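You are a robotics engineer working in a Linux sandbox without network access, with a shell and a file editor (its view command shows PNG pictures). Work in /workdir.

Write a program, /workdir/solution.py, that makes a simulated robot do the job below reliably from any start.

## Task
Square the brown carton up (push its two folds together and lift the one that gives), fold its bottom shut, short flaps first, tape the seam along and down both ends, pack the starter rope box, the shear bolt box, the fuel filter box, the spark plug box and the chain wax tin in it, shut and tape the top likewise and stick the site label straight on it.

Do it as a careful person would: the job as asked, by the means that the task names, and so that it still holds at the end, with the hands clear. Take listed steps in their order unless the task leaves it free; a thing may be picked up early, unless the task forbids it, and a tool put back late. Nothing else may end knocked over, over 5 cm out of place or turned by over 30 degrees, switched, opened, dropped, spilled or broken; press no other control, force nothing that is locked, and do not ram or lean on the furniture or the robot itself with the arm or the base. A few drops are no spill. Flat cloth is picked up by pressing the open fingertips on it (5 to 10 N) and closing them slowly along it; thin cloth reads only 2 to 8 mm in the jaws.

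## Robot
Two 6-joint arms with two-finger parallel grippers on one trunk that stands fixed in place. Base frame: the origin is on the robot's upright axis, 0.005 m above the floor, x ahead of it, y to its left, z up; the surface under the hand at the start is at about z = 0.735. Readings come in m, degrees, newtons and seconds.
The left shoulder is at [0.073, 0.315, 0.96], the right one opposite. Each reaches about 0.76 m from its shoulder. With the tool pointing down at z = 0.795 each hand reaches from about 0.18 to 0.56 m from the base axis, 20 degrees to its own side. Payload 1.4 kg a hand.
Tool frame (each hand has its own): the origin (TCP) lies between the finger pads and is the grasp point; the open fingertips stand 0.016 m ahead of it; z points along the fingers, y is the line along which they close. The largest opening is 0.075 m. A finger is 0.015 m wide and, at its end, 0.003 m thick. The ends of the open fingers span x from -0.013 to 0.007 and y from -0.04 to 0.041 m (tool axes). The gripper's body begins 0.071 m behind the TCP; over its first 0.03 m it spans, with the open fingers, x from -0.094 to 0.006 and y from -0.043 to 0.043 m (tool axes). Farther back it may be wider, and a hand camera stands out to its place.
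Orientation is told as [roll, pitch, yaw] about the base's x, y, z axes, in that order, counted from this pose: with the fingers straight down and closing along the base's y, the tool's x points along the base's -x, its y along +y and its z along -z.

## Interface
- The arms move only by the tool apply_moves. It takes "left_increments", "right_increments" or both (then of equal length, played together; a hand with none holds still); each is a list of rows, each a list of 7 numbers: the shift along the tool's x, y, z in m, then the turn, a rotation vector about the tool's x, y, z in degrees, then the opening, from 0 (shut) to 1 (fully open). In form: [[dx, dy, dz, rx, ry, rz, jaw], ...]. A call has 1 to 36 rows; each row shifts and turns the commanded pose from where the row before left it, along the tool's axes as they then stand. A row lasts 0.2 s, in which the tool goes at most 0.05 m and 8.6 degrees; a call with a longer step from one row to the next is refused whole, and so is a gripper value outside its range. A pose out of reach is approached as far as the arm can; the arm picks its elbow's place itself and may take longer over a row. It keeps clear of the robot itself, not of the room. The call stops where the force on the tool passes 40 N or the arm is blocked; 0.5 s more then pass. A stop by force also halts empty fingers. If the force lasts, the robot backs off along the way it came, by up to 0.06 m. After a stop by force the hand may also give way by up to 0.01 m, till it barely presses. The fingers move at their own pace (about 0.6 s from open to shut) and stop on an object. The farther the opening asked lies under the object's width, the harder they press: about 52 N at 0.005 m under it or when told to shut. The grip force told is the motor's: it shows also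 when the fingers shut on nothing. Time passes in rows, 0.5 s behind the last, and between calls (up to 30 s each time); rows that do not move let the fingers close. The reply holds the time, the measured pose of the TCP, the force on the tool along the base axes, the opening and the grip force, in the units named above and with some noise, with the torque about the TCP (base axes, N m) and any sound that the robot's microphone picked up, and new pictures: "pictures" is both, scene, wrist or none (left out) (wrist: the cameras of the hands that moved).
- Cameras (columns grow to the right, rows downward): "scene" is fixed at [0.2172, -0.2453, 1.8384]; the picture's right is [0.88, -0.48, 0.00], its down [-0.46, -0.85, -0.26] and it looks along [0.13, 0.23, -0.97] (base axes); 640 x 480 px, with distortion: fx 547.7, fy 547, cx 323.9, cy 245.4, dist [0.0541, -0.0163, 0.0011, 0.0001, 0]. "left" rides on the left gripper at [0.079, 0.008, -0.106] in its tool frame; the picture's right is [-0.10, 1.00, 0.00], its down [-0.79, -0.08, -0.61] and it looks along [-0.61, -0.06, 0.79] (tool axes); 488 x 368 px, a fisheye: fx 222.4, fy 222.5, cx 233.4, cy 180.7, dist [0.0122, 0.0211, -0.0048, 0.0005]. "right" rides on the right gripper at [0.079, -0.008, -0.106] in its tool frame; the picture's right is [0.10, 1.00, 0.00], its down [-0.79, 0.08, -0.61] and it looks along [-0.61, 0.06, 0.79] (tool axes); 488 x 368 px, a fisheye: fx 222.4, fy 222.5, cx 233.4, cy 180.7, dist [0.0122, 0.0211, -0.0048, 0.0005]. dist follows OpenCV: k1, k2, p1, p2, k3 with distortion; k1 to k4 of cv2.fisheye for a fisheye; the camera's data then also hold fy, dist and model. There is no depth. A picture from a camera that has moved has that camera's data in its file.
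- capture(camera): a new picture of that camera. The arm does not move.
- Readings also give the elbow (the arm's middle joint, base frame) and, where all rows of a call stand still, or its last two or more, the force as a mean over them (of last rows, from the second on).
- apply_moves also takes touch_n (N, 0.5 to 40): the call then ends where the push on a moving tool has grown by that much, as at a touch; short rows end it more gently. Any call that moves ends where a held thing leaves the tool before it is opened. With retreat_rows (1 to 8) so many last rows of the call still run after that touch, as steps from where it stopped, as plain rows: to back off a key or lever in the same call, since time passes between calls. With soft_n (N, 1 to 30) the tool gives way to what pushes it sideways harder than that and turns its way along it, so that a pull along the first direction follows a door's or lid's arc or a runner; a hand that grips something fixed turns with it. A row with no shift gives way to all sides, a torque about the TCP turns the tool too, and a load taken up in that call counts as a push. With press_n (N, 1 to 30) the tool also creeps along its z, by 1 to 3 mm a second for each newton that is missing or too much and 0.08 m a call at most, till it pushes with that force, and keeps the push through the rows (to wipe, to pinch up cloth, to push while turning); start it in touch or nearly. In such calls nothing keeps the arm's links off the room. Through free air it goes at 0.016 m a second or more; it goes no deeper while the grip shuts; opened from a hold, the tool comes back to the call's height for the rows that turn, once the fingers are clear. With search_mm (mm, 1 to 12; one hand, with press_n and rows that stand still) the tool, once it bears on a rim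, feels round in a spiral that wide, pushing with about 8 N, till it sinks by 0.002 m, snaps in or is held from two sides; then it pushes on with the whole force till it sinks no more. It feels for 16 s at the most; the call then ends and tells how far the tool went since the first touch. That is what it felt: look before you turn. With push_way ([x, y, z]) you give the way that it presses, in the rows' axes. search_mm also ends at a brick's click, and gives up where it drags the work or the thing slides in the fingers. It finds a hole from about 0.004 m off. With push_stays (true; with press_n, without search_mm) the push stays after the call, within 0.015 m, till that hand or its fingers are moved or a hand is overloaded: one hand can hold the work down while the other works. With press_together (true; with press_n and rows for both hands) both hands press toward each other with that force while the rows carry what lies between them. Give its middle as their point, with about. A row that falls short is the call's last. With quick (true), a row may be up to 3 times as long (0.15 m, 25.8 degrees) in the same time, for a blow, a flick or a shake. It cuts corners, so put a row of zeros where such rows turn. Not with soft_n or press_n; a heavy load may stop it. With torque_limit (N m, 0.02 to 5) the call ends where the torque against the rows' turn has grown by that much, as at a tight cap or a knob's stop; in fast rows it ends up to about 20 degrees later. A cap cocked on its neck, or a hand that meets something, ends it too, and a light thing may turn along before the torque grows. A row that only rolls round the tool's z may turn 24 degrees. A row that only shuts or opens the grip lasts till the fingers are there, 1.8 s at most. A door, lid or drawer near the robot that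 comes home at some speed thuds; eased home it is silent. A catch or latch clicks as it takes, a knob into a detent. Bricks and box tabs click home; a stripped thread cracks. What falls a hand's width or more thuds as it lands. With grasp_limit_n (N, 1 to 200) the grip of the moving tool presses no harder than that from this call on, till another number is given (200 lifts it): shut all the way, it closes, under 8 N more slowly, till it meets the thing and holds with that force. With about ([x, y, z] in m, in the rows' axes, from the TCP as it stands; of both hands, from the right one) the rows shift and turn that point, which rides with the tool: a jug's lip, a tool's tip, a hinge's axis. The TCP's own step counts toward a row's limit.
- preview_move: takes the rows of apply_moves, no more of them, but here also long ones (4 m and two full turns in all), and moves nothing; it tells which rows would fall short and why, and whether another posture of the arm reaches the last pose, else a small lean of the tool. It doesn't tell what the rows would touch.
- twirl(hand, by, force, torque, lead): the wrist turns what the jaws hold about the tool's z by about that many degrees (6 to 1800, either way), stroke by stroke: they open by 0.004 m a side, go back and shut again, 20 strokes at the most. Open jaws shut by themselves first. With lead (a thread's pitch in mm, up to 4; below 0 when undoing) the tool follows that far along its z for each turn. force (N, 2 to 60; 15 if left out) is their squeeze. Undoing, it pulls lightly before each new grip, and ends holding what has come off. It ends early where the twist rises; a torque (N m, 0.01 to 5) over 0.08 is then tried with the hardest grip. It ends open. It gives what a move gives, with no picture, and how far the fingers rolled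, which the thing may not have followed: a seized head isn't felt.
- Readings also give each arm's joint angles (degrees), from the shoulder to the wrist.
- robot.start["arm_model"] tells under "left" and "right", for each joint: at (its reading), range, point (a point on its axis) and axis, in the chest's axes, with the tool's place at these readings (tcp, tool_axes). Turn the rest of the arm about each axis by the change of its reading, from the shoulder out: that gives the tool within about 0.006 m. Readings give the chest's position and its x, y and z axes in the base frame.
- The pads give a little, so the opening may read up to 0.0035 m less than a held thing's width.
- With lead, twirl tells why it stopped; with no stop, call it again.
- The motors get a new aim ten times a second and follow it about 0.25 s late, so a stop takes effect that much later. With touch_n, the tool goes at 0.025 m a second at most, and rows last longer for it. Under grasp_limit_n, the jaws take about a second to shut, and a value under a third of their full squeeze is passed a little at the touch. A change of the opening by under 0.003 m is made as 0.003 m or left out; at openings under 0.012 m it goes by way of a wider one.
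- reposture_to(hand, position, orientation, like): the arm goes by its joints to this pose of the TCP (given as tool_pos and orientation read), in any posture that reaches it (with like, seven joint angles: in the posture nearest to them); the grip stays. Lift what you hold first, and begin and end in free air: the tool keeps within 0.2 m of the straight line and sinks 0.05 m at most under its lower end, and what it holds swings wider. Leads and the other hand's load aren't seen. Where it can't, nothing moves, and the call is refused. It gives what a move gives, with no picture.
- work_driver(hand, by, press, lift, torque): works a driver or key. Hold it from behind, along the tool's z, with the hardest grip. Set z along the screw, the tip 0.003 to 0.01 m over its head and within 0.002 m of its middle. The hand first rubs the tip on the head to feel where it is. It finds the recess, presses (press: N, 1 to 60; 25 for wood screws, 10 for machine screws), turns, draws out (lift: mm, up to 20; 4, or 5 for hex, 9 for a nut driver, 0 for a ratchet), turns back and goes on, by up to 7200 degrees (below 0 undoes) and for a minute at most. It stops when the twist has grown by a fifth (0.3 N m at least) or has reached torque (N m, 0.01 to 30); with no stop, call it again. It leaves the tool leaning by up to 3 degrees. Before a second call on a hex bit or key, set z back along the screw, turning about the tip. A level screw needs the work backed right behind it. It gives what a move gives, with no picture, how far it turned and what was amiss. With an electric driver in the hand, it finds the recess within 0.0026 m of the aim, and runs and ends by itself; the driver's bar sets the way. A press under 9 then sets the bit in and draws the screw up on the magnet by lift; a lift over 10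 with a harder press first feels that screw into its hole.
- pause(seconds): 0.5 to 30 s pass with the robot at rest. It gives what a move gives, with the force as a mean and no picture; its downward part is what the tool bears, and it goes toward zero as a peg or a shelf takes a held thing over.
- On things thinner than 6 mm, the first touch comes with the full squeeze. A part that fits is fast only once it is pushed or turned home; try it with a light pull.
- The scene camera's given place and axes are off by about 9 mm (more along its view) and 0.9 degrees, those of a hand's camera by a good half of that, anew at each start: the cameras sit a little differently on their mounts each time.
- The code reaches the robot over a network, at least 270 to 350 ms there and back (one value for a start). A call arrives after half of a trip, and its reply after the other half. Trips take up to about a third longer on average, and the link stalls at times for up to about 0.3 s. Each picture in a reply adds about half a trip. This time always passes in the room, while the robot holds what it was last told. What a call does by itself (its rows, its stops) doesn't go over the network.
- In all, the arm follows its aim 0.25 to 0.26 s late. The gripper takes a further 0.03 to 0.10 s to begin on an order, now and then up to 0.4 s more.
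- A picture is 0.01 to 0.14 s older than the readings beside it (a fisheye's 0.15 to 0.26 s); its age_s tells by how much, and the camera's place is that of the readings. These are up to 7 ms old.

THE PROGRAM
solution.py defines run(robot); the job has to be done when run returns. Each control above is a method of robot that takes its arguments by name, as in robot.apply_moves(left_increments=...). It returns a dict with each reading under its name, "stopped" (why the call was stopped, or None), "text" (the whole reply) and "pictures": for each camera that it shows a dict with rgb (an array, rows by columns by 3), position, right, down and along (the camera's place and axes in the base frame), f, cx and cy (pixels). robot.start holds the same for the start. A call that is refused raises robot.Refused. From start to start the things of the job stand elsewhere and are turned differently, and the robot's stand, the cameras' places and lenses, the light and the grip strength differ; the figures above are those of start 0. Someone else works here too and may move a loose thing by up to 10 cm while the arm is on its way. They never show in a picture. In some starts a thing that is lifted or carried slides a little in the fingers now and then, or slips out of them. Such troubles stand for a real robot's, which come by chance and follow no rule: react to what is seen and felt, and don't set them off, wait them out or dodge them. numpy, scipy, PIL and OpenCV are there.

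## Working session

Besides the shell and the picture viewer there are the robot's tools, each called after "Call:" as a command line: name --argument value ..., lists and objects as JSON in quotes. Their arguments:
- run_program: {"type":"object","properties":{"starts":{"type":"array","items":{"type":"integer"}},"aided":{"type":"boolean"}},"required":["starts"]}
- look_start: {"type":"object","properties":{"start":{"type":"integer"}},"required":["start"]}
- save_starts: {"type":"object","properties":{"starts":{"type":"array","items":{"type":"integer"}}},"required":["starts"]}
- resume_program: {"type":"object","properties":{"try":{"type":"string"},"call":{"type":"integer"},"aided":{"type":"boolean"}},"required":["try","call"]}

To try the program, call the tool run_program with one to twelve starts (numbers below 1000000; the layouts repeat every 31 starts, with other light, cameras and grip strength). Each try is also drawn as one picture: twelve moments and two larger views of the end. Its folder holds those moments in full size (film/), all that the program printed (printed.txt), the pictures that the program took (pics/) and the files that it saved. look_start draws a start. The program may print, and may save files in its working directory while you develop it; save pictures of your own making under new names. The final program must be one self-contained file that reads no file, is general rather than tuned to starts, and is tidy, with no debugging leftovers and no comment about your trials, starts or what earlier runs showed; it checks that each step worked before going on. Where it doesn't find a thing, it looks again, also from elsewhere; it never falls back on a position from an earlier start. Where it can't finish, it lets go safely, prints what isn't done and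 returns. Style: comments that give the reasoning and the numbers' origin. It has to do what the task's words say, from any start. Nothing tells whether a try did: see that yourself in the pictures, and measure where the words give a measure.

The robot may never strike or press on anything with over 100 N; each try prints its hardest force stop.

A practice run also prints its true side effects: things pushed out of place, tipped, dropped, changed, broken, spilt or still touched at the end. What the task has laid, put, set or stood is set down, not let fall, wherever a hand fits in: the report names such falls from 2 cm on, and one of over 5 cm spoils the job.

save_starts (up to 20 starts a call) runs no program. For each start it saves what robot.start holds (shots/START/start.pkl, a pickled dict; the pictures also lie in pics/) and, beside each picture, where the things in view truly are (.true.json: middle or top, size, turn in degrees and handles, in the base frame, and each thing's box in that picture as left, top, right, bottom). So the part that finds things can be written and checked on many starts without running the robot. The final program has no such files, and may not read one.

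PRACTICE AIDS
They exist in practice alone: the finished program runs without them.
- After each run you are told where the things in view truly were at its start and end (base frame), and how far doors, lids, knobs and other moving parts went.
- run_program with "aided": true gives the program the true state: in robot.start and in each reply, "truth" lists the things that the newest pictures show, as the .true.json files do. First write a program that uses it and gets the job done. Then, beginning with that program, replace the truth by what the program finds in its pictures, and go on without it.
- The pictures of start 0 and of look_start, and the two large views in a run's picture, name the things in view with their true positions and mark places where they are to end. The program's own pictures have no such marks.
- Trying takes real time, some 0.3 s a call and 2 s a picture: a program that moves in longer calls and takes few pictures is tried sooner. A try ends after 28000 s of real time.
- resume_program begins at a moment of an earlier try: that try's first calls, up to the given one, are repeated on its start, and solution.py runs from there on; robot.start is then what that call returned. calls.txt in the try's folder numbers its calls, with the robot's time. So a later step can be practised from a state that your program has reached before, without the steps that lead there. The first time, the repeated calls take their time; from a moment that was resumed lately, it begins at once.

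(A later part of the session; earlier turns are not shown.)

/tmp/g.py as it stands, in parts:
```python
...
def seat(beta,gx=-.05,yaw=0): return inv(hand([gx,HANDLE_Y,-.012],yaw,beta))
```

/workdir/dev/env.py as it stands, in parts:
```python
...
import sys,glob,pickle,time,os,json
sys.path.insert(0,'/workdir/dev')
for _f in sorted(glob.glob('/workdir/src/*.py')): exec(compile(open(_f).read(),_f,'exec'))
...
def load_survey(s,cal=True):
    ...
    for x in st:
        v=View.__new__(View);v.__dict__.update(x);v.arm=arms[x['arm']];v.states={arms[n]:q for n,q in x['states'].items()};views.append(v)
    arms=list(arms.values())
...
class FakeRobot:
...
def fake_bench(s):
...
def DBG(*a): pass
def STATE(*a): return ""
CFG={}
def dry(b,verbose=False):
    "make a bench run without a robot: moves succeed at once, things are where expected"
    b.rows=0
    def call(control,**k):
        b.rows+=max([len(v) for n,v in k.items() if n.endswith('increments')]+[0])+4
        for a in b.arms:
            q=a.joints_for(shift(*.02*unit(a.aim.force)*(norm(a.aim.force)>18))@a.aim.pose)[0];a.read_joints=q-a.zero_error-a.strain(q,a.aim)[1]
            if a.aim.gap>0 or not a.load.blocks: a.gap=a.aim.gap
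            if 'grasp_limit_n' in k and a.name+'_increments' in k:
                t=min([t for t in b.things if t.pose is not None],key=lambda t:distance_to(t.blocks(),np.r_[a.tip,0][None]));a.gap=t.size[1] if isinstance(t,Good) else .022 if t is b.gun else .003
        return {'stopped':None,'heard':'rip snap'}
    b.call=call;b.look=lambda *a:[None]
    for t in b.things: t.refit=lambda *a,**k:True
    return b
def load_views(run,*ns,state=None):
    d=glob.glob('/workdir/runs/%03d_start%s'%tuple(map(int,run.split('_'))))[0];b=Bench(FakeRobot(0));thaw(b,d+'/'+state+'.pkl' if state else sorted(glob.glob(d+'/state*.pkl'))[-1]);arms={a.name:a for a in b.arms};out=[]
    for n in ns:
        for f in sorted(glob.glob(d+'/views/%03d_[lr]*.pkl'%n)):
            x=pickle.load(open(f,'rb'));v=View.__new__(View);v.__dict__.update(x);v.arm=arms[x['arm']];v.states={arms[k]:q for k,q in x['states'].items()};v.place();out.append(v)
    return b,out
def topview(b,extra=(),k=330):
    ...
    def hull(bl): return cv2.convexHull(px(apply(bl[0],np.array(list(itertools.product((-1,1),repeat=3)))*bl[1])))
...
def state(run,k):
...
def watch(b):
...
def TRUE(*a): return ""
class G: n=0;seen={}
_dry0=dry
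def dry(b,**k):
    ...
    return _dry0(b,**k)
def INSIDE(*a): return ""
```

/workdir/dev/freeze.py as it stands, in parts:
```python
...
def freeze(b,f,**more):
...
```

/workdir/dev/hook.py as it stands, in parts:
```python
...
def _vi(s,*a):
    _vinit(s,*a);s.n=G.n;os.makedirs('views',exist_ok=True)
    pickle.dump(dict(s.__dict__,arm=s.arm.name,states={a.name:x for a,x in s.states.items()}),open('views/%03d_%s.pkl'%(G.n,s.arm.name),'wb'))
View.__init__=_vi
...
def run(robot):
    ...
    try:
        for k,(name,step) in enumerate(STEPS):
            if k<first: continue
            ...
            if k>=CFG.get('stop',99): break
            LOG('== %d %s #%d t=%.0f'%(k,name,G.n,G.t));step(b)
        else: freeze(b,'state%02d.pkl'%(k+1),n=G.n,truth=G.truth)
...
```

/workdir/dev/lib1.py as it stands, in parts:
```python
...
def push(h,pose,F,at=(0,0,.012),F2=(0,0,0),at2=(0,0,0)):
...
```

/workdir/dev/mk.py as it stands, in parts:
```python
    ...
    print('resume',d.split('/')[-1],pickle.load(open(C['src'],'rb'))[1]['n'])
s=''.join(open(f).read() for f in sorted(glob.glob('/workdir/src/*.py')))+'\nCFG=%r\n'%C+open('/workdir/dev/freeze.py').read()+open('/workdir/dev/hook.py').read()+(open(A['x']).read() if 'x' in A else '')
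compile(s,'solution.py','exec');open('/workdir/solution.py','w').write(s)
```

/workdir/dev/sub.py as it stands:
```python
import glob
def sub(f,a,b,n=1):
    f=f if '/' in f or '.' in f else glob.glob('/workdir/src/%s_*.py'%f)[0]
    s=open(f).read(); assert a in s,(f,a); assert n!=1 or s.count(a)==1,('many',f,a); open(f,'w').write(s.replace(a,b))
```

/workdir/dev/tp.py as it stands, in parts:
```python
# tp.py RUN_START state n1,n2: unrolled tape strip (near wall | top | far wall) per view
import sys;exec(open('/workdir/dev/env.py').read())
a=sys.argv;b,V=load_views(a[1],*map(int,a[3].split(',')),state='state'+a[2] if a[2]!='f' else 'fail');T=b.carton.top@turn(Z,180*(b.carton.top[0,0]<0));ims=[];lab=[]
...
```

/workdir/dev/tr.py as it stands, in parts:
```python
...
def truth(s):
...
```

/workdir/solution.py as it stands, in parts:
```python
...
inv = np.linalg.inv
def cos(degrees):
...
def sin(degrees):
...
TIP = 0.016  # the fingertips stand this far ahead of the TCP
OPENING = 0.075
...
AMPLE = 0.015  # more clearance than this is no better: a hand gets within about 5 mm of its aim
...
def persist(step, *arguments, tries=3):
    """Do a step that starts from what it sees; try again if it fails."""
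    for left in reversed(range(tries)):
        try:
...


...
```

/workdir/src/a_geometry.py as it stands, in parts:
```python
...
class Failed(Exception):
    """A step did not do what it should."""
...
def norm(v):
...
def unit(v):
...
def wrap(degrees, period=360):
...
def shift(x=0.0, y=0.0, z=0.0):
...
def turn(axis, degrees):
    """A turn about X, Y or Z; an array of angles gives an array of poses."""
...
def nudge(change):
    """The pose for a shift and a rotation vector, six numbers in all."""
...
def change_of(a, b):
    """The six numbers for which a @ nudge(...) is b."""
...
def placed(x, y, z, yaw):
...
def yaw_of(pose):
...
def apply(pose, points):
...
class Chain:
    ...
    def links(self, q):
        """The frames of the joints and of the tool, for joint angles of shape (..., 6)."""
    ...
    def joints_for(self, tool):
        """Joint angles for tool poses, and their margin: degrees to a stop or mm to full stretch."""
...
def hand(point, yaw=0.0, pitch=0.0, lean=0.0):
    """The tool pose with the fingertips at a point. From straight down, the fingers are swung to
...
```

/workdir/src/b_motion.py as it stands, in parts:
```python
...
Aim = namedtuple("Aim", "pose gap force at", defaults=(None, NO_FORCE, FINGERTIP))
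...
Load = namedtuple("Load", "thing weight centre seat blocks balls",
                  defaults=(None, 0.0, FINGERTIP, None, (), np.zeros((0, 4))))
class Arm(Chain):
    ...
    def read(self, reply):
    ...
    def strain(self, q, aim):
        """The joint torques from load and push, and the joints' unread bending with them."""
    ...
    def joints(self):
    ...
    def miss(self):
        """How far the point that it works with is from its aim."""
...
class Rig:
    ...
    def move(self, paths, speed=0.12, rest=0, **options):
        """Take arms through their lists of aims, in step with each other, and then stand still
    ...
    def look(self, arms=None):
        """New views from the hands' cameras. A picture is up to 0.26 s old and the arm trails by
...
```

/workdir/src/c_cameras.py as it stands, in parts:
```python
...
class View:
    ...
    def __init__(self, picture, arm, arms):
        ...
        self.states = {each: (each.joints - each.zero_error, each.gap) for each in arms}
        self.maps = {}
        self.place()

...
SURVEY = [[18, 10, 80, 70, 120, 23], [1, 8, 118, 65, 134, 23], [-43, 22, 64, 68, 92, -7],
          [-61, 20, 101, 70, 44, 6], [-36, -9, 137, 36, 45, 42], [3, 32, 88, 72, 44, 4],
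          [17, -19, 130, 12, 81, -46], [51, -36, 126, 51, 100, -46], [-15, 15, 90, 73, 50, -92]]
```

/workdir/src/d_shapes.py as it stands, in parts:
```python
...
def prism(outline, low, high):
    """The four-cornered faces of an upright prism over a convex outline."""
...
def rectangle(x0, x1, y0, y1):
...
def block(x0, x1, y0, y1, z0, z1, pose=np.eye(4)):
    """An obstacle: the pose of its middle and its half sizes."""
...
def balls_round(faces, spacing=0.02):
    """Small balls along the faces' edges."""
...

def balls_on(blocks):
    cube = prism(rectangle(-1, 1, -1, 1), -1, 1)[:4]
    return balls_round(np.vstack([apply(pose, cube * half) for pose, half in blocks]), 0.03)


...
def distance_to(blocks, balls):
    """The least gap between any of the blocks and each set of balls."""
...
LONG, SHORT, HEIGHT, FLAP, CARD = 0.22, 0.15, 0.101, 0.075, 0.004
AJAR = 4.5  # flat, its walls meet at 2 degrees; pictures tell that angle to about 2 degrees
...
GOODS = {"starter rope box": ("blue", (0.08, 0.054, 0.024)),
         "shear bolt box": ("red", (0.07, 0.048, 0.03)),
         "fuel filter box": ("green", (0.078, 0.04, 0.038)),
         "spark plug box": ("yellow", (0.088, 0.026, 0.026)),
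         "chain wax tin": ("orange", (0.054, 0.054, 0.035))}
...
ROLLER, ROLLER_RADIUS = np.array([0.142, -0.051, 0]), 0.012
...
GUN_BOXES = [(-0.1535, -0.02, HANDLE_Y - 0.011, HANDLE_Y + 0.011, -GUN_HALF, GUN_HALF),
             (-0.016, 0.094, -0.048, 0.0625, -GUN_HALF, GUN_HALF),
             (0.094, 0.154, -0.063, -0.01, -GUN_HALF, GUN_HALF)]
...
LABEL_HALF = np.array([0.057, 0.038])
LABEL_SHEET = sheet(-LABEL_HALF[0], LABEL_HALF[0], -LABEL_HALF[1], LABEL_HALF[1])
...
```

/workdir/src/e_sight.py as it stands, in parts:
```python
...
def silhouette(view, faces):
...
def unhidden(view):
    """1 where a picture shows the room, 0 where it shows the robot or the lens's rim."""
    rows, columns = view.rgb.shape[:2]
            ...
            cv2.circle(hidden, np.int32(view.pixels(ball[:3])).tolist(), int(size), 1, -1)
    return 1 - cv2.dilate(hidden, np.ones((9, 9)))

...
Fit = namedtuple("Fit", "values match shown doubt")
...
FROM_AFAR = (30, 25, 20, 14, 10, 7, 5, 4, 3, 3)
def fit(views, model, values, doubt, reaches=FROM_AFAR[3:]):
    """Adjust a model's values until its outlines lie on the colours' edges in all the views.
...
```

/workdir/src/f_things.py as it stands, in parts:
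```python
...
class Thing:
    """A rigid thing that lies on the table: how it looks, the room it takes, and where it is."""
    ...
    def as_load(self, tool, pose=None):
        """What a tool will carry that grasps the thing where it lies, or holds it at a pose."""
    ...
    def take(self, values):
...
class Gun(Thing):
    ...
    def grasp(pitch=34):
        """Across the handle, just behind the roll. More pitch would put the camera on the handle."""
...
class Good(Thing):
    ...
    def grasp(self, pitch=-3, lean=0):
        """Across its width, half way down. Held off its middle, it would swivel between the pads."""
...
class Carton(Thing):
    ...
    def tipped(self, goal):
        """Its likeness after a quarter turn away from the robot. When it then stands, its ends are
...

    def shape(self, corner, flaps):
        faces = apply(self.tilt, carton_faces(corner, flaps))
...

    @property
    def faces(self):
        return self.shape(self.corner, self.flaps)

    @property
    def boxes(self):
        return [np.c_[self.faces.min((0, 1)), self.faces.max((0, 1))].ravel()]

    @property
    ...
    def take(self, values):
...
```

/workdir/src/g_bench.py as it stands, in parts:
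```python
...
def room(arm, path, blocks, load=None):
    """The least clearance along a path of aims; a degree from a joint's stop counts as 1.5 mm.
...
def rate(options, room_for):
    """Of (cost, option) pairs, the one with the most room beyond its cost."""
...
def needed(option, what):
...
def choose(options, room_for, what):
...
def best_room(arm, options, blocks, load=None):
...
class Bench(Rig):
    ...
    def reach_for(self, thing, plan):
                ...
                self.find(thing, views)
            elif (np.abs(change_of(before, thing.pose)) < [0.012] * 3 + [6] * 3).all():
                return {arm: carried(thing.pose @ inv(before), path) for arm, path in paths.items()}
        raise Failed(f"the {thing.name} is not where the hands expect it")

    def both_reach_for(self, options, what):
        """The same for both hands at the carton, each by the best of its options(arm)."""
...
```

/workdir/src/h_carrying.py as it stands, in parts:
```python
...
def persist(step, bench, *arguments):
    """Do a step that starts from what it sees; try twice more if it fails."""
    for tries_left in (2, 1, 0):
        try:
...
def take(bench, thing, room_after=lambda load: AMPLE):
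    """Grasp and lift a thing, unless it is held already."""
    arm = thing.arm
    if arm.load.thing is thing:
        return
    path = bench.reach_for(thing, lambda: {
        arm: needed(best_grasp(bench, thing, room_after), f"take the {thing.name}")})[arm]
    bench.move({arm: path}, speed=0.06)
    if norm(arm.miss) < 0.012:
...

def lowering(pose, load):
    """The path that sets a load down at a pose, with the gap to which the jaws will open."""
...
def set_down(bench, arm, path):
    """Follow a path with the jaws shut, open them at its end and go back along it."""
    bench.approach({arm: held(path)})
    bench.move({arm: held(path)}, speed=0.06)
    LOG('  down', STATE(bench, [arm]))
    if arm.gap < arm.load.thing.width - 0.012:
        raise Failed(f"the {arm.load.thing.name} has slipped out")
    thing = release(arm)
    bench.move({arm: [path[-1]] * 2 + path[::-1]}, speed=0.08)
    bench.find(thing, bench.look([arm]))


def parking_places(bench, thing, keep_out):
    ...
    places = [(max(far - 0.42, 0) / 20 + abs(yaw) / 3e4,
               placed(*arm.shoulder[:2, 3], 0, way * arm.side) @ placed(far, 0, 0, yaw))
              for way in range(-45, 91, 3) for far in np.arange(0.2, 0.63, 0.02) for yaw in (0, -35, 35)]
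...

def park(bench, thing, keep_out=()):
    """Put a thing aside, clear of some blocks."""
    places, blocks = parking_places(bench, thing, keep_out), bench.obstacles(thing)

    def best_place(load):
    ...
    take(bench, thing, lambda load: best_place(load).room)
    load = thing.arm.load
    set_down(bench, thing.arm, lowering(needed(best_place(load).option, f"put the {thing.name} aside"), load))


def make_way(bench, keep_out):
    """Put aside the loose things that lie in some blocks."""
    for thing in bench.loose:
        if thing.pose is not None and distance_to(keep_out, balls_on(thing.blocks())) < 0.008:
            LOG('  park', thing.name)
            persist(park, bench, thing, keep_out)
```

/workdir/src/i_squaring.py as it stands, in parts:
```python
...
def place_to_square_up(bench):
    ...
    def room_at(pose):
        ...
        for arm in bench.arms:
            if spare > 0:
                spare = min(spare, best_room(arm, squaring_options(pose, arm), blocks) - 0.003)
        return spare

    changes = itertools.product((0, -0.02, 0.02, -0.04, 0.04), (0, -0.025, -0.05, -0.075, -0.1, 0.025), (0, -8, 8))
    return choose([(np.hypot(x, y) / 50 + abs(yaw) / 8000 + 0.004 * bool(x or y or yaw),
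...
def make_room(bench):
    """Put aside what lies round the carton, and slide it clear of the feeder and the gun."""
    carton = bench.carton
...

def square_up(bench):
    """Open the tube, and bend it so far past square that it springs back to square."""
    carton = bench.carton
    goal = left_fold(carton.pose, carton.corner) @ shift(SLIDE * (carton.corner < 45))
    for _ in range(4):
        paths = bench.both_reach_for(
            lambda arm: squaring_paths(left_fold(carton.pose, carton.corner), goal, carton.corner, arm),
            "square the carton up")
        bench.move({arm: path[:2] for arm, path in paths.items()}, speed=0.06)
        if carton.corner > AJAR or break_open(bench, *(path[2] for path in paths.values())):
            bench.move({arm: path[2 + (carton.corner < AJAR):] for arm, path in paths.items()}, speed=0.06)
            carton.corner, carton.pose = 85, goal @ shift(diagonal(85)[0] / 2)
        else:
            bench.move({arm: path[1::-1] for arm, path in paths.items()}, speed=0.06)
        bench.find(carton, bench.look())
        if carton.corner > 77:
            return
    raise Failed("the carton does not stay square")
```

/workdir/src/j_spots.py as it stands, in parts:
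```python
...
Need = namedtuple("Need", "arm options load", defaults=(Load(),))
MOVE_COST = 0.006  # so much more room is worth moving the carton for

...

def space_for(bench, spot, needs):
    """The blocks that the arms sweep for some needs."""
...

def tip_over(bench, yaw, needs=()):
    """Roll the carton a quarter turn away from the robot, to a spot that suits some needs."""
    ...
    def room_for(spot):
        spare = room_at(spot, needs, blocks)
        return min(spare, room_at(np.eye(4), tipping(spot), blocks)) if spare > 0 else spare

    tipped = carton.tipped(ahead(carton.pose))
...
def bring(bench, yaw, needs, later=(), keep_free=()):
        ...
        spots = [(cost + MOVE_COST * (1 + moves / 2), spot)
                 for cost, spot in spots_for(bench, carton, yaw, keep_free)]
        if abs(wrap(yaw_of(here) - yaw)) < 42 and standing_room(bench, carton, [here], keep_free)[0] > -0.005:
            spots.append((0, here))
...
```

View /workdir/v/a.png

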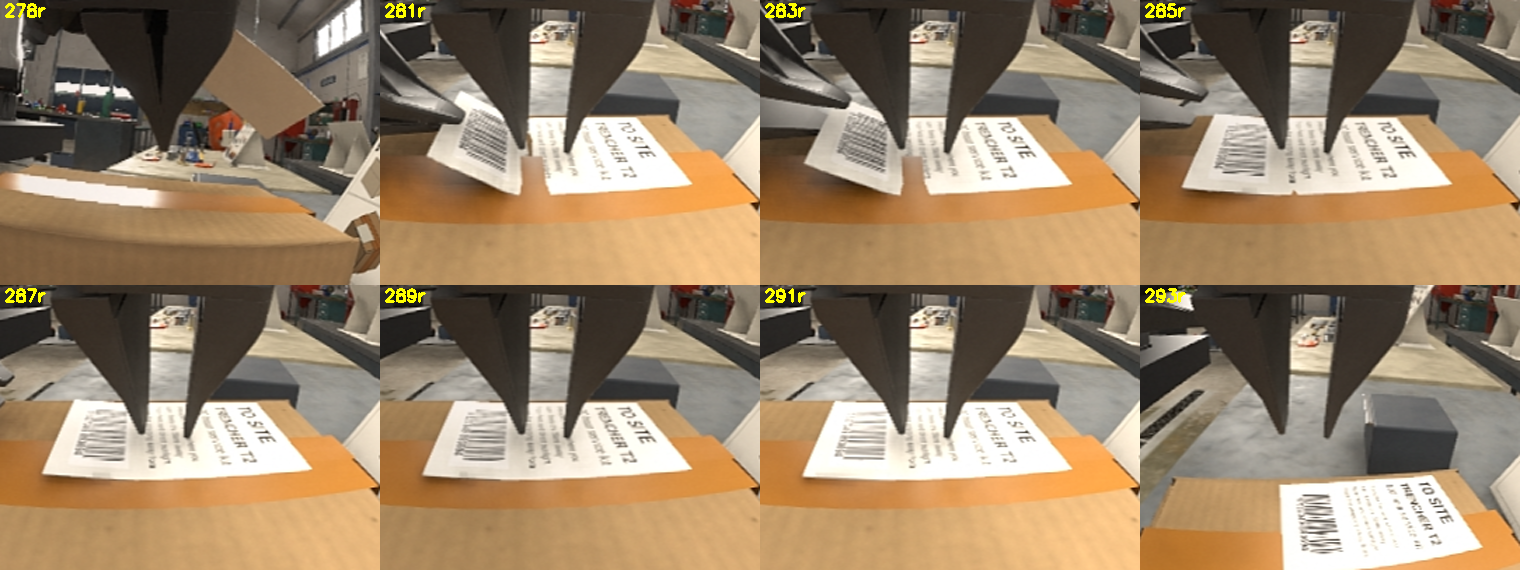

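```bash
cd /workdir && rm -f .gitignore && cat > /tmp/e.py <<'E'
import sys;sys.path.insert(0,'/workdir/dev')
from sub import sub
# views know the loads
sub('c','''        self.maps = {}
        self.place()''','''        self.loads = {each: each.load for each in arms}
        self.maps = {}
        self.place()''')
sub('e','''    """1 where a picture shows the room, 0 where it shows the robot or the lens's rim."""''','''    """1 where a picture shows the room, 0 where it shows the robot, a load or the lens's rim."""''')
sub('e','''    return 1 - cv2.dilate(hidden''','''    for arm, load in view.loads.items():
        for pose, half in load.blocks:
            hidden |= silhouette(view, apply(arm.links(view.joints(arm))[-1] @ pose, CUBE * half))
    return 1 - cv2.dilate(hidden''')
sub('d','''def balls_on(blocks):
    cube = prism(rectangle(-1, 1, -1, 1), -1, 1)[:4]
    return balls_round(np.vstack([apply(pose, cube * half) for pose, half in blocks]), 0.03)''','''CUBE = prism(rectangle(-1, 1, -1, 1), -1, 1)


def balls_on(blocks):
    return balls_round(np.vstack([apply(pose, CUBE[:4] * half) for pose, half in blocks]), 0.03)''')
sub('g','''            elif (np.abs(change_of(before, thing.pose)) < [0.012] * 3 + [6] * 3).all():
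                return {arm: carried(thing.pose @ inv(before), path) for arm, path in paths.items()}
''','''            elif (np.abs(change_of(before, thing.pose)) < [0.012] * 3 + [6] * 3).all():
                return {arm: carried(thing.pose @ inv(before), path) for arm, path in paths.items()}
            if norm(change_of(before, thing.pose)[:3]) > 0.03:
                break
''')
sub('h','''    """Do a step that starts from what it sees; try twice more if it fails."""
    for tries_left in (2, 1, 0):''','''    """Do a step that starts from what it sees; try again if it fails."""
    for tries_left in (3, 2, 1, 0):''')
sub('h','''               placed(*arm.shoulder[:2, 3], 0, way * arm.side) @ placed(far, 0, 0, yaw))''','''               placed(*arm.shoulder[:2, 3], thing.height, way * arm.side) @ placed(far, 0, 0, yaw))''')
sub('h','''def park(bench, thing, keep_out=()):
    """Put a thing aside, clear of some blocks."""
    places, blocks = parking_places(bench, thing, keep_out), bench.obstacles(thing)
''','''def put(bench, thing, places):
    """Put a thing at the best of some (cost, pose) places."""
    blocks = bench.obstacles(thing)
''')
sub('h','''f"put the {thing.name} aside"''','''f"put the {thing.name} down"''')
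sub('h','''            persist(park, bench, thing, keep_out)''','''            persist(put, bench, thing, parking_places(bench, thing, keep_out))''')
sub('h','''def lowering(pose, load):''','''def check_hold(arm):
    if arm.gap < arm.load.thing.width - 0.012:
        raise Failed(f"the {arm.load.thing.name} has slipped out")


def gauge(bench, arm):
    """See how a load sits in the jaws: it may have slid or swivelled between them."""
    def pose(v):
        return arm.pose @ nudge([v[0], 0, v[1], 0, v[2], 0]) @ arm.load.seat

    thing, (view,) = arm.load.thing, bench.look([arm])
    check_hold(arm)
    del view.loads[arm]
    found = fit([view], lambda v: {thing.colour: apply(pose(v), thing.faces)}, [0, 0, 0],
                [0.006, 0.006, 6], FROM_AFAR)
    LOG('  gauge #%d' % G.n, thing.name, found.values * [1e3, 1e3, 1], found.match, found.shown, found.doubt * [1e3, 1e3, 1])
    if found.match > 0.5:
        arm.load = thing.as_load(arm.pose, pose(found.values))


def lowering(pose, load):''')
sub('h','''    if arm.gap < arm.load.thing.width - 0.012:
        raise Failed(f"the {arm.load.thing.name} has slipped out")
    thing = release(arm)
    bench.move({arm: [path[-1]] * 2 + path[::-1]}, speed=0.08)
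    bench.find(thing, bench.look([arm]))
''','''    check_hold(arm)
    release(arm)
    bench.move({arm: [path[-1]] * 2 + path[::-1]}, speed=0.08)
''')
sub('h','''    bench.approach({arm: held(path)})
    bench.move({arm: held(path)}, speed=0.06)''','''    bench.move({arm: held(path)}, speed=0.06)''')
sub('h','''    load = thing.arm.load
    set_down(bench, thing.arm, lowering(needed(best_place(load).option, f"put the {thing.name} down"), load))
''','''    arm = thing.arm
    path = lowering(needed(best_place(arm.load).option, f"put the {thing.name} down"), arm.load)
    bench.approach({arm: held(path)})
    set_down(bench, arm, path)
    bench.find(thing, bench.look([arm]))
''')
s=open('/workdir/src/i_squaring.py').read()
i=s.index('def square_up(bench)')
s=s[:i]+'''def square_up(bench):
    """Open the tube, and bend it so far past square that it springs back to square."""
    carton = bench.carton
    if carton.corner < AJAR:
        make_room(bench)
    goal = left_fold(carton.pose, carton.corner) @ shift(SLIDE * (carton.corner < 45))
    paths = bench.both_reach_for(
        lambda arm: squaring_paths(left_fold(carton.pose, carton.corner), goal, carton.corner, arm),
        "square the carton up")
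    bench.move({arm: path[:2] for arm, path in paths.items()}, speed=0.06, grasp_limit_n=200)
    if carton.corner > AJAR or break_open(bench, *(path[2] for path in paths.values())):
        bench.move({arm: path[2 + (carton.corner < AJAR):] for arm, path in paths.items()}, speed=0.06)
        carton.corner, carton.pose = 85, goal @ shift(diagonal(85)[0] / 2)
    else:
        bench.move({arm: path[1::-1] for arm, path in paths.items()}, speed=0.06)
    bench.find(carton, bench.look())
    if carton.corner < 77:
        raise Failed("the carton does not stay square")
'''
s=s.replace("slide it clear of the feeder and the gun","slide it clear of the feeder")
open('/workdir/src/i_squaring.py','w').write(s)
sub('i','''    changes = itertools.product((0, -0.02, 0.02, -0.04, 0.04), (0, -0.025, -0.05, -0.075, -0.1, 0.025), (0, -8, 8))''','''    changes = itertools.product(np.arange(-3, 4) * 0.02, np.arange(-5, 2) * 0.025, (0, -8, 8))''')
sub('j','''def space_for(bench''','''def with_later(spare, spot, later, blocks):
    """Needs that could be met elsewhere count only once there is enough room for the others."""
    return min(spare, max(room_at(spot, later, blocks), 0) + ENOUGH) if spare > ENOUGH else spare


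def space_for(bench''')
sub('j','''MOVE_COST = 0.006''','''ENOUGH = 0.008
MOVE_COST = 0.006''')
sub('j','''        spare = room_at(spot, needs, blocks)
        return min(spare, max(room_at(spot, later, blocks), 0) + 0.008) if spare > 0.008 else spare
''','''        return with_later(room_at(spot, needs, blocks), spot, later, blocks)
''')
sub('j','''def tip_over(bench, yaw, needs=()):''','''def tipping_needs(bench, carton):
    """For a carton in the shape of this one, to be tipped about where it is."""
    carton = carton.at(np.eye(4))
    return [Need(arm, list(tipping_paths(carton, np.eye(4), arm))) for arm in bench.arms]


def tip_over(bench, yaw, needs=(), later=()):''')
sub('j','''        return min(spare, room_at(np.eye(4), tipping(spot), blocks)) if spare > 0 else spare
''','''        if spare > 0:
            spare = min(spare, room_at(np.eye(4), tipping(spot), blocks))
        return with_later(spare, spot, later, blocks)
''')
sub('j','''                 for cost, spot in spots_for(bench, carton, yaw, keep_free)]
        if abs''','''                 for cost, spot in spots_for(bench, carton, yaw, keep_free) if carton.flaps[0] < 25]
        if abs''')
E
python3 /tmp/e.py
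cat > src/l_taping.py <<'E'


# ---------------------------------------------------------------- taping

TAB = 0.046  # the leaflet shows the tape about this far down each end
Stroke = namedtuple("Stroke", "start far_wall onto_top first_part along round_edge near_wall cut away")
# The gun's slant from the upright has to keep its side plate off the far edge, which a skew helps,
# and its blade and roll off the near one. With cost: the slants at both walls, and the skew.
GUN_TILTS = [((far - 12) / 1500 + (48 - near) / 2000, (far, near, skew))
             for far, skew in ((12, 8), (15, 11), (18, 14)) for near in (48, 43)]


def stroke_for(top, seat, far, near, skew):
    """The roller's way up the far wall, along the seam and down the near wall, where the gun is
    tilted until the blade bites. Pushing round a corner, it would slip back; so it goes free there."""
    def at(x, z, slant, yaw=0.0, push=(0, 0)):
        attitude = turn(Z, yaw) @ turn(X, 90) @ turn(Z, slant - 90) @ inv(seat)
        return touching(top, [x, 0, z], attitude, apply(seat, ROLLER), [push[0], 0, push[1]], None)

    wall, level = LONG / 2 + CARD + ROLLER_RADIUS, CARD + ROLLER_RADIUS - 0.002
    return Stroke(
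        [at(wall + 0.01, 0.07, 24, -skew), at(wall + 0.016, 0, far + 6, -skew),
         at(wall + 0.014, -TAB, far + 3, -skew), at(wall - 0.002, -TAB, far, -skew),
         *[at(wall - 0.002, -TAB, far, -skew, (-6.5, 0))] * 2],
        [at(wall - 0.002, -0.025, far + 1, -skew, (-6.5, 0)), at(wall - 0.002, -0.005, far + 5, -skew, (-6, 0)),
         at(wall, 0.006, far + 6, -skew / 2), at(wall, level + 0.012, 22)],
        [at(0.099, level + 0.012, 22), at(0.098, level, 22), *[at(0.098, level, 22, 0, (0, -5))] * 2],
        [at(0.055, level, 22, 0, (0, -10))],
        [at(-0.095, level, near, 0, (0, -10))],
        [at(-0.104, level, near, 0, (0, -8)), at(-0.104, level, near),
         at(-wall - 0.01, level + 0.004, near), at(-wall - 0.01, -0.018, near),
         *[at(-wall, -0.018, near, 0, (2, 0))] * 2],
        [at(-wall, -0.012, near, 0, (4.5, 0)), at(-wall, -TAB, near, 0, (5, 0))],
        [at(-wall, -TAB, 34, 0, (5, 0)), at(-wall - 0.005, -TAB - 0.003, 22, 0, (4, 0))],
        [at(-wall - 0.005, -TAB, 22), at(-wall - 0.03, -TAB, 22), at(-wall - 0.03, 0.06, 22)])


def shutting_paths(top):
    """The open fingers land on both long flaps and close as they press them down."""
    for yaw, pitch in itertools.product((-40, -30, -50), (40, 32, 48)):
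        def at(angle, force, height=0.0):
            y, z = apply(turn(X, angle), [0, CARD, 0.06])[1:]
            gap = min((SHORT + 2 * y - 0.003) / cos(yaw), OPENING)
            return touching(top, [-0.04, 0, z + height - 0.003], hand(0 * Z, yaw, pitch), [0.006, 0, TIP], -force * Z, gap)
        yield (abs(yaw + 40) + abs(pitch - 40)) / 5000, [
            at(48, 0, 0.05), at(48, 0), *(at(angle, (angle - 48) / 4) for angle in range(55, 91, 7)), at(90, 17)]


def steadying_paths(top):
    """A fingertip bears on the taped part of the left flap."""
    for yaw, pitch in itertools.product((-75, -60, -90, -45), (38, 48, 28)):
        def at(height, force=0):
            return touching(top, [0.04, 0.045, CARD + height - 0.003], hand(0 * Z, yaw, pitch), [0.006, 0, TIP], -force * Z)
        yield (abs(yaw + 75) + abs(pitch - 38)) / 5000, [off(at(0.05), 0.05 * top[:3, 1]), at(0.02), at(0), at(0, 12)]


def stroke_paths(top, seat):
    return [(cost, sum(stroke_for(top, seat, *tilt), [])) for cost, tilt in GUN_TILTS]


def taping_needs(bench, height):
    top, load = shift(z=height), bench.gun.as_load(Gun.grasp(), np.eye(4))
    return [Need(bench.right, stroke_paths(top, load.seat), load),
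            Need(bench.left, list(shutting_paths(top))), Need(bench.left, list(steadying_paths(top)))]


def tape_seam(bench):
    """The left hand holds the flaps shut and the carton still while the right one runs the gun."""
    left, right = bench.arms
    carton = bench.carton
    make_way(bench, space_for(bench, ahead(carton.pose), taping_needs(bench, carton.top[2, 3])), bench.goods)
    blocks = bench.obstacles(carton, bench.gun)
    take_for(bench, bench.gun, lambda load: best_room(right, stroke_paths(ahead(carton.top), load.seat), blocks, load))

    def gun_tilt():
        return choose(GUN_TILTS, lambda tilt: room(right, sum(stroke_for(ahead(carton.top), right.load.seat, *tilt), []), blocks),
                      "run the tape gun")

    shut = bench.reach_for(carton, lambda: {
        left: choose_path(left, shutting_paths(ahead(carton.top)), blocks, "hold the flaps shut"),
        right: stroke_for(ahead(carton.top), right.load.seat, *gun_tilt()).start})[left]
    gauge(bench, right)
    top, tilt = ahead(carton.top), gun_tilt()
    steady = choose_path(left, steadying_paths(top), blocks, "hold the carton")

    def roll(*parts, feel=0 * Z):
        """Do parts of the stroke. Where they end against the carton, that tells its place."""
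        nonlocal top
        stroke = stroke_for(top, right.load.seat, *tilt)
        reply = bench.move({right: [aim for part in parts for aim in getattr(stroke, part)]}, speed=0.045)
        LOG('  ', parts[0], reply["heard"].count("rip"), "snap" in reply["heard"], STATE(bench, [right]))
        top = top @ shift(*feel * (right.miss @ top[:3, :3]))
        return reply["heard"]

    bench.move({left: shut}, speed=0.05, grasp_limit_n=200)
    LOG('   shut', tilt, STATE(bench, [left]), TRUE())
    top = shift(*left.miss[:2]) @ top
    roll("start", feel=X)
    roll("far_wall")
    roll("onto_top", feel=Z)
    roll("first_part")
    bench.move({left: [off(shut[-1], 0 * Z), off(shut[-1], 0.03 * Z), off(shut[-1], 0.05 * Z + 0.1 * top[:3, 1]), steady[0]]})
    roll("along")
    bench.move({left: steady}, speed=0.06)
    roll("round_edge", feel=X)
    roll("near_wall")
    roll("cut", "away")
    bench.move({left: steady[::-1]})
    carton.flaps[:4], carton.taped = 90, True
    bench.find(carton, bench.look())


def lay_gun_down(bench, anywhere):
    """Back to where it lay, give or take a little; for the time being, another place will do."""
    gun = bench.gun
    places = [(np.hypot(x, y) / 5, gun.home @ shift(x, y)) for x, y in itertools.product((0, -0.015, 0.015), repeat=2)]
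    if anywhere:
        places += [(cost + AMPLE, pose) for cost, pose in
                   parking_places(bench, gun, [hull(bench.carton, bench.carton.pose, 0.03)])]
    put(bench, gun, places)
    astray = change_of(gun.home, gun.pose)
    if not anywhere and (norm(astray[:3]) > 0.033 or norm(astray[3:]) > 18):
        raise Failed("the tape gun is not back in its place")
E
cat > src/m_packing.py <<'E'


# ---------------------------------------------------------------- packing

# The short flaps sweep both ends of the carton, so everything goes lengthwise into its middle: the
# bolts on the rope at the far wall, the tin on the filter, the plug at the near wall. For each: its
# place across the carton, the height of its foot, and the lean that keeps the wedge of the fingers
# off what is beside them. A leaning box is set on one edge and settles as the jaws open.
SLOTS = {"starter rope box": (0.044, 0, 22), "shear bolt box": (0.049, 0.024, 21),
         "fuel filter box": (-0.009, 0, 5), "spark plug box": (-0.06, 0.004, -22),
         "chain wax tin": (-0.011, 0.038, -5)}
FLOOR = 1.5 * CARD  # one layer of flaps in the middle, two at the ends


def packing_paths(spot, load):
    """Down through the middle of the carton, and over to the thing's place only near the end.
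    High up, the wrist cannot point straight down."""
    good = load.thing
    across, foot, lean = SLOTS[good.name]
    foot += FLOOR + good.width / 2 * abs(sin(lean))
    for half, along in itertools.product((0, 180), (0, -0.003, 0.003, -0.006, 0.006)):
        yield abs(along) / 2, [
            Aim(spot @ shift(along, across * share, foot + height) @ turn(X, lean * share)
                @ turn(Z, half) @ inv(load.seat) @ turn(Y, -pitch), good.width + 0.009)
            for height, share, pitch in ((0.21 - foot, 0, 20), (0.11 - foot, 0, 7), (0.045, 1, 0),
                                         (0.008, 1, 0), (0, 1, 0))]


def packing_needs(goods):
    loads = [good.as_load(good.grasp(), np.eye(4)) for good in goods]
    return [Need(load.thing.arm, [option for option in packing_paths(np.eye(4), load) if not option[0]], load)
            for load in loads]


def pack(bench, good):
    arm, carton = good.arm, bench.carton

    def best_for(load):
        """The upright flaps give way, so the hand may brush them."""
        return rate(packing_paths(turned_to(carton.pose, CROSSWISE), load),
                    lambda path: min(room(arm, path, bench.fixtures(), load),
                                     room(arm, path, carton.blocks(), load) + 0.005))

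    if good.pose is None or not carton.holds(good.pose):
        if not arm.load.thing:
            bring(bench, CROSSWISE, packing_needs([good]),
                  packing_needs(bench.goods[bench.goods.index(good) + 1:]) + short_flap_needs(bench, carton.top[2, 3]))
        # Jaws that lean against a box's sides would tilt it.
        take_for(bench, good, lambda load: best_for(load).score if abs(load.seat[1, 1]) > 0.999 else -1)
        bench.reach_for(carton, lambda: {arm: held(needed(best_for(arm.load).option, f"pack the {good.name}"))})
        gauge(bench, arm)
        set_down(bench, arm, needed(best_for(arm.load).option, f"pack the {good.name}"))
        DBG('packed')
        LOG(INSIDE(bench))
        if not carton.holds(good.pose):
            raise Failed(f"the {good.name} is not in the carton")
    good.pose = None
E
cat > src/n_label.py <<'E'


# ---------------------------------------------------------------- the label

# The label is pinched by its faces, at the end that stands out of the feeder. The fingers dip by a
# little more than their wedge, so that they can bring that end down on the carton; the rest of the
# label then hangs at HANG degrees. The hand may be turned in the label's plane and lie on either side.
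PINCH, DIP, HANG = -0.043, 30, 43
LABEL_GRIPS = [(abs(yaw) / 6000, turn(Y, DIP) @ hand(0 * Z, yaw - roll, 0, roll))
               for yaw in (15, 0, -15, -30, -45, -60) for roll in (90, -90)]
LABEL_PLACES = [(np.hypot(x, y) / 8, shift(x, y, CARD)) for x in (0, 0.02, 0.04, -0.02, -0.04) for y in (0, 0.025)]


def peeling_path(label, grip):
    return [Aim(label.pose @ shift(PINCH + x, 0, z - 0.003) @ grip, gap) for x, z, gap in (
        (-0.04, 0.03, 0.03), (-0.03, 0, 0.03), (0, 0, 0.03), (-0.03, 0, 0), (-0.04, 0.03, 0), (-0.04, 0.11, 0))]


def laying_path(place, grip):
    """The label's far end lands first and the rest is swung down about it; the fingers draw out."""
    def at(angle, gap=0.0, x=0.0, z=0.0):
        return Aim(place @ shift(LABEL_HALF[0] + x, 0, z) @ turn(Y, angle) @ shift(PINCH - LABEL_HALF[0])
                   @ turn(Y, -angle) @ grip, gap)
    return [at(HANG, z=0.05), *(at(angle) for angle in (HANG, 30, 17, 5)),
            *[at(5, 0.012, 0, 0.004)] * 3, at(5, 0.012, -0.03, 0.006), at(5, 0.012, -0.03, 0.04)]


def dabbing_paths(place, spots):
    """Two fingertips press on each of some spots, and stay on the last."""
    for yaw, pitch in itertools.product((80, 65, 95), (30, 40, 50)):
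        yield abs(yaw - 80) / 5000 + (pitch - 30) / 5000, [
            touching(place, [x, y, z - 0.003], hand(0 * Z, yaw, pitch), [0.006, 0, TIP], -force * Z, 0.019)
            for k, (x, y) in enumerate(spots)
            for z, force in ((0.012 if k else 0.06, 0), (0, 0), (0, 6), (0, 6), (0, 0), (0.012, 0))][:-2]


def label_grips(bench, blocks):
    return [(cost + AMPLE - min(spare, AMPLE), grip) for cost, grip in LABEL_GRIPS
            for spare in [room(bench.left, peeling_path(bench.label, grip), blocks, Load())] if spare > 0]


def label_needs(bench, height):
    grips = label_grips(bench, bench.obstacles(bench.label, bench.carton, *bench.loose))
    return [Need(bench.left, [(cost + extra, laying_path(shift(z=height) @ place, grip))
                              for cost, grip in grips for extra, place in LABEL_PLACES[1::4]]),
            Need(bench.right, list(dabbing_paths(shift(z=height), [(0.08, 0.05)])))]


def stick_label(bench):
    left, right = bench.arms
    carton, label = bench.carton, bench.label

    def best_place(grip):
        return rate(LABEL_PLACES, lambda place: room(left, laying_path(ahead(carton.top) @ place, grip),
                                                     bench.obstacles(carton), Load()))

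    if not left.load.blocks:
        grip = choose(label_grips(bench, bench.obstacles(label)), lambda grip: best_place(grip).room, "take the label")
        path = bench.reach_for(label, lambda: {left: peeling_path(label, grip)})[left]
        bench.move({left: path[:3]}, speed=0.05)
        bench.move({left: [path[2]._replace(gap=0)]}, grasp_limit_n=20)
        bench.move({left: path[3:]}, speed=0.04)
        hanging = [block(0, 0.1, -0.04, 0.04, -0.01, 0.01, inv(grip) @ turn(Y, HANG))]
        left.load = Load(seat=inv(grip), blocks=hanging, balls=balls_on(hanging))
        DBG('peeled')
    grip = inv(left.load.seat)
    place = needed(best_place(grip).option, "lay the label")
    bench.find(carton, bench.views_of(carton.top[:3, 3], [right], 0.33, 15))
    lay = bench.reach_for(carton, lambda: {left: laying_path(ahead(carton.top) @ place, grip)})[left]
    place = ahead(carton.top) @ place
    bench.move({left: lay[:5]}, speed=0.05)
    left.load = Load()

    def dab(*spots):
        path = choose_path(right, dabbing_paths(place, spots), bench.obstacles(carton), "press the label on")
        bench.travel({right: path[0]})
        bench.move({right: path}, speed=0.05)

    def lift():
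        bench.move({right: [off(right.aim, 0 * Z), off(right.aim, 0.06 * Z)]})

    dab((0.038, 0), (0, 0))
    bench.move({left: lay[5:]}, speed=0.04)
    lift()
    bench.views_of(place[:3, 3], [left], 0.3, 25)
    dab(*((x, y) for y in (0, -0.024, 0.024) for x in (-0.038, 0, 0.038)))
    lift()
    views = bench.views_of(place[:3, 3], bench.arms, 0.33)
    bench.find(carton, views)
    found = fit(views, lambda v: {"white": apply(place @ placed(v[0], v[1], 0, v[2]), LABEL_SHEET)}, [0, 0, 0],
                [0.02, 0.02, 10], FROM_AFAR)
    LOG('  label', found, wrap(yaw_of(place) + found.values[2] - yaw_of(carton.pose), 90), G.truth.get('site label'))
E
cat > src/z_run.py <<'E'


# ---------------------------------------------------------------- the job

def stand_up(bench):
    if not bench.carton.stands:
        tip_over(bench, CROSSWISE, later=short_flap_needs(bench, FLAP + HEIGHT))


def fold_short_flaps(bench):
    bring(bench, CROSSWISE, short_flap_needs(bench, bench.carton.top[2, 3]))
    fold_flaps(bench, short_flap_paths, [1, 3], 90)


def fold_long_flaps(bench, last):
    """With them goes the hold by which the carton is moved, so its spot has to suit what follows."""
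    height, shut = bench.carton.top[2, 3], bench.carton.at(np.eye(4))
    shut.flaps[:4] = 90
    needs = taping_needs(bench, height) + long_flap_needs(bench, height)
    if last:
        bring(bench, LENGTHWISE, needs + label_needs(bench, height),
              keep_free=[block(*box, bench.gun.home) for box in GUN_BOXES])
    else:
        bring(bench, LENGTHWISE, needs + tipping_needs(bench, shut))
    fold_flaps(bench, long_flap_paths, [0, 2], 48)


def turn_over(bench):
    carton = bench.carton
    if carton.taped and carton.stands:
        tip_over(bench, LENGTHWISE, tipping_needs(bench, carton.tipped(np.eye(4))))
    if not carton.stands:
        tip_over(bench, LENGTHWISE)


def stand_clear(bench):
    bench.travel({arm: Aim(arm.links(SURVEY[0])[-1], 0.03) for arm in bench.arms})


STEPS = [("look round", Bench.survey),
         ("square the carton up", square_up),
         ("stand it on end", stand_up),
         ("fold the bottom's short flaps", fold_short_flaps),
         ("fold the bottom's long flaps", fold_long_flaps, False),
         ("tape the bottom", tape_seam),
         ("lay the tape gun down", lay_gun_down, True),
         ("turn the carton over", turn_over),
         *((f"pack the {name}", lambda bench, k: pack(bench, bench.goods[k]), k) for k, name in enumerate(GOODS)),
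         ("fold the top's short flaps", fold_short_flaps),
         ("fold the top's long flaps", fold_long_flaps, True),
         ("tape the top", tape_seam),
         ("put the tape gun back", lay_gun_down, False),
         ("stick the label on", stick_label),
         ("take the hands away", stand_clear)]


def run(robot):
    bench = Bench(robot)
    for k, (_, step, *arguments) in enumerate(STEPS):
        try:
            persist(step, bench, *arguments)
        except Failed as trouble:
            print(f"Giving up, since {trouble}. Not done:", "; ".join(name for name, *_ in STEPS[k:]))
            return
E
cat > /tmp/e.py <<'E'
import sys;sys.path.insert(0,'/workdir/dev')
from sub import sub
sub('h','''def make_way(bench, keep_out):
    """Put aside the loose things that lie in some blocks."""
    for thing in bench.loose:''','''def take_for(bench, thing, room_after):
    """Take a thing by a grasp that suits some work. If it lies or is held such that there is none,
    it is first put where it can be taken better."""
    load = thing.arm.load
    if room_after(load) <= 0 if load.thing is thing else not best_grasp(bench, thing, room_after):
        LOG('  regrasp', thing.name)
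        put(bench, thing, parking_places(bench, thing, [hull(bench.carton, bench.carton.pose, 0.02)]))
    take(bench, thing, room_after)


def make_way(bench, keep_out, things=None):
    """Put aside the loose things that lie in some blocks."""
    for thing in things or bench.loose:''')
sub('f','''    def shape(self, corner, flaps):''','''    @property
    def stands(self):
        return self.tilt[2, 2] > 0.5

    def holds(self, pose):
        return (np.abs(inv(self.pose) @ pose)[:2, 3] < [LONG / 2, SHORT / 2]).all()

    def shape(self, corner, flaps):''')
sub('/workdir/dev/hook.py','for k,(name,step) in enumerate(STEPS):','for k,(name,step,*ar) in enumerate(STEPS):')
sub('/workdir/dev/hook.py',"LOG('== %d %s #%d t=%.0f'%(k,name,G.n,G.t));step(b)","LOG('== %d %s #%d t=%.0f cpu=%.0f'%(k,name,G.n,G.t,time.process_time()));persist(step,b,*ar)")
sub('/workdir/dev/hook.py',"states={a.name:x for a,x in s.states.items()})","loads={a.name:tuple(x)[1:] for a,x in s.loads.items()},states={a.name:x for a,x in s.states.items()})")
s=open('/workdir/dev/env.py').read()
s=s.replace("v.states={arms[k]:q for k,q in x['states'].items()};v.place()","v.states={arms[k]:q for k,q in x['states'].items()};v.loads={arms[k]:Load(None,*q) for k,q in x.get('loads',{}).items()};v.place()")
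s=s.replace("for n,q in x['states'].items()};views","for n,q in x['states'].items()};v.loads={};views")
i=s.index('def dry(b,verbose');j=s.index('def load_views')
s=s[:i]+'''def dry(b,verbose=False):
    "make a bench run without a robot: moves succeed at once, things are where expected"
    global gauge,fit
    b.rows=0
    for t in b.loose:
        if t.arm is None: t.arm=b.right if t is b.gun or t.round else b.left
    def call(control,**k):
        b.rows+=max([len(v) for n,v in k.items() if n.endswith('increments')]+[0])+4;G.n+=1
        for a in b.arms:
            q=a.joints_for(shift(*.02*unit(a.aim.force)*(norm(a.aim.force)>18))@a.aim.pose)[0];a.read_joints=q-a.zero_error-a.strain(q,a.aim)[1]
            if a.aim.gap>0 or not a.load.blocks: a.gap=a.aim.gap
            if 'grasp_limit_n' in k and a.name+'_increments' in k and a.aim.gap==0:
                t=min([t for t in b.things if t.pose is not None],key=lambda t:distance_to(t.blocks(),np.r_[a.tip,0][None]));a.gap=getattr(t,'width',.003)
        return {'stopped':None,'heard':'rip rip rip snap'}
    b.call=call;b.look=lambda *a:[None]
    Thing.refit=lambda *a,**k:True;Thing.best_fit=lambda *a:Fit(0,1,1,1);gauge=lambda *a:None;fit=lambda *a:Fit(np.zeros(3),1,999,0)
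    return b
'''+s[j:]
s=s[:s.index('_dry0=dry')]+'def INSIDE(*a): return ""\n'
s=s.replace('class G: n=0;seen={}','class G: n=0;seen={};truth={}')
open('/workdir/dev/env.py','w').write(s)
E
python3 /tmp/e.py
cat > dev/dry.py <<'E'
# dry.py BENCH|RUN_START:K [last]  : dry run of STEPS
exec(open('/workdir/dev/env.py').read())
import traceback
V=os.environ.get('V')
def LOG(*a):
    if V or a[0].strip() in('park','regrasp'): print('     ',*a)
for src in sys.argv[1].split(','):
    k0=int(src.split(':')[1]) if ':' in src else 1
    b=watch(dry(state(src.split(':')[0],k0) if ':' in src else fake_bench(int(src))));out=[];print('#',src);G.n=0
    for k,(n,f,*a) in list(enumerate(STEPS))[k0:int(sys.argv[2]) if len(sys.argv)>2 else 99]:
        t=time.time();p=b.carton.pose
        try: f(b,*a)
        except Failed as e:
            print('FAIL',k,n,e,' <- '.join('%s:%d'%(x.name,x.lineno) for x in traceback.extract_tb(e.__traceback__)[:0:-1]));freeze(b,'/tmp/dryfail.pkl');cv2.imwrite('/workdir/v/a.png',topview(b));break
        out.append('%d:%.0fs'%(k,time.time()-t)+('' if np.allclose(p,b.carton.pose) else '(%.2f %.2f %d)'%(*b.carton.pose[:2,3],yaw_of(b.carton.pose))))
        if V: print(out[-1])
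    print(' '.join(out),'calls',G.n,'secs',b.rows//5,flush=True)
E
V=1 timeout 550 python3 dev/dry.py 20 2>&1 | tail -70
```

```text
         shut (12, 43, 8)  
         start 3 True 
         far_wall 3 True 
         onto_top 3 True 
         first_part 3 True 
   arms apart [10  9 46 27]
         along 3 True 
         round_edge 3 True 
         near_wall 3 True 
         cut 3 True 
5:1s
        down 
6:1s
7:3s(0.42 -0.10 -174)
        spot [ 0.34  -0.025] -90 0.015 
        spot [ 0.34  -0.025] -90 0.015 here
        take starter rope box 
        down 
      
8:3s(0.34 -0.03 -90)
        spot [ 0.34  -0.025] -90 0.015 here
        take shear bolt box 
        down 
      
9:2s
        spot [ 0.34  -0.025] -90 0.015 here
        take fuel filter box 
        down 
      
10:2s
        spot [ 0.34  -0.025] -90 0.008605744602117093 here
        take spark plug box 
        down 
      
11:3s
        spot [ 0.34  -0.025] -90 0.015 here
        take chain wax tin 
        down 
      
12:7s
        spot [ 0.34  -0.025] -90 0.015 here
   arms apart [300 220 180 160 118  78  53  37  17   9   7  12]
        folded  
   arms apart [  7  10  25  48 143 240]
13:1s
        spot [ 0.4   -0.025] 24 0.015 
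        spot [ 0.4   -0.025] 24 0.015 here
   arms apart [228 148 108  87  66  46  27  16  16  19  22  18  18]
        folded  
   arms apart [ 20  17  16  73 141 208]
14:3s(0.40 -0.03 -155)
        take tape gun 
         shut (12, 43, 8)  
         start 3 True 
         far_wall 3 True 
         onto_top 3 True 
         first_part 3 True 
   arms apart [10  9 46 27]
         along 3 True 
         round_edge 3 True 
         near_wall 3 True 
         cut 3 True 
15:1s
        down 
16:0s
   arms apart [57 49 49 49 49 52 26 22 22 22]
   arms apart [16 16 16 39 23]
   arms apart [23 52]
FAIL 17 stick the label on the left arm finds no free way route:143 <- travel:159 <- views_of:179 <- stick_label:85
1:9s(0.38 -0.11 -91) 2:2s(0.38 -0.07 -90) 3:1s 4:3s(0.42 -0.10 -173) 5:1s 6:1s 7:3s(0.42 -0.10 -174) 8:3s(0.34 -0.03 -90) 9:2s 10:2s 11:3s 12:7s 13:1s 14:3s(0.40 -0.03 -155) 15:1s 16:0s calls 161 secs 600
```

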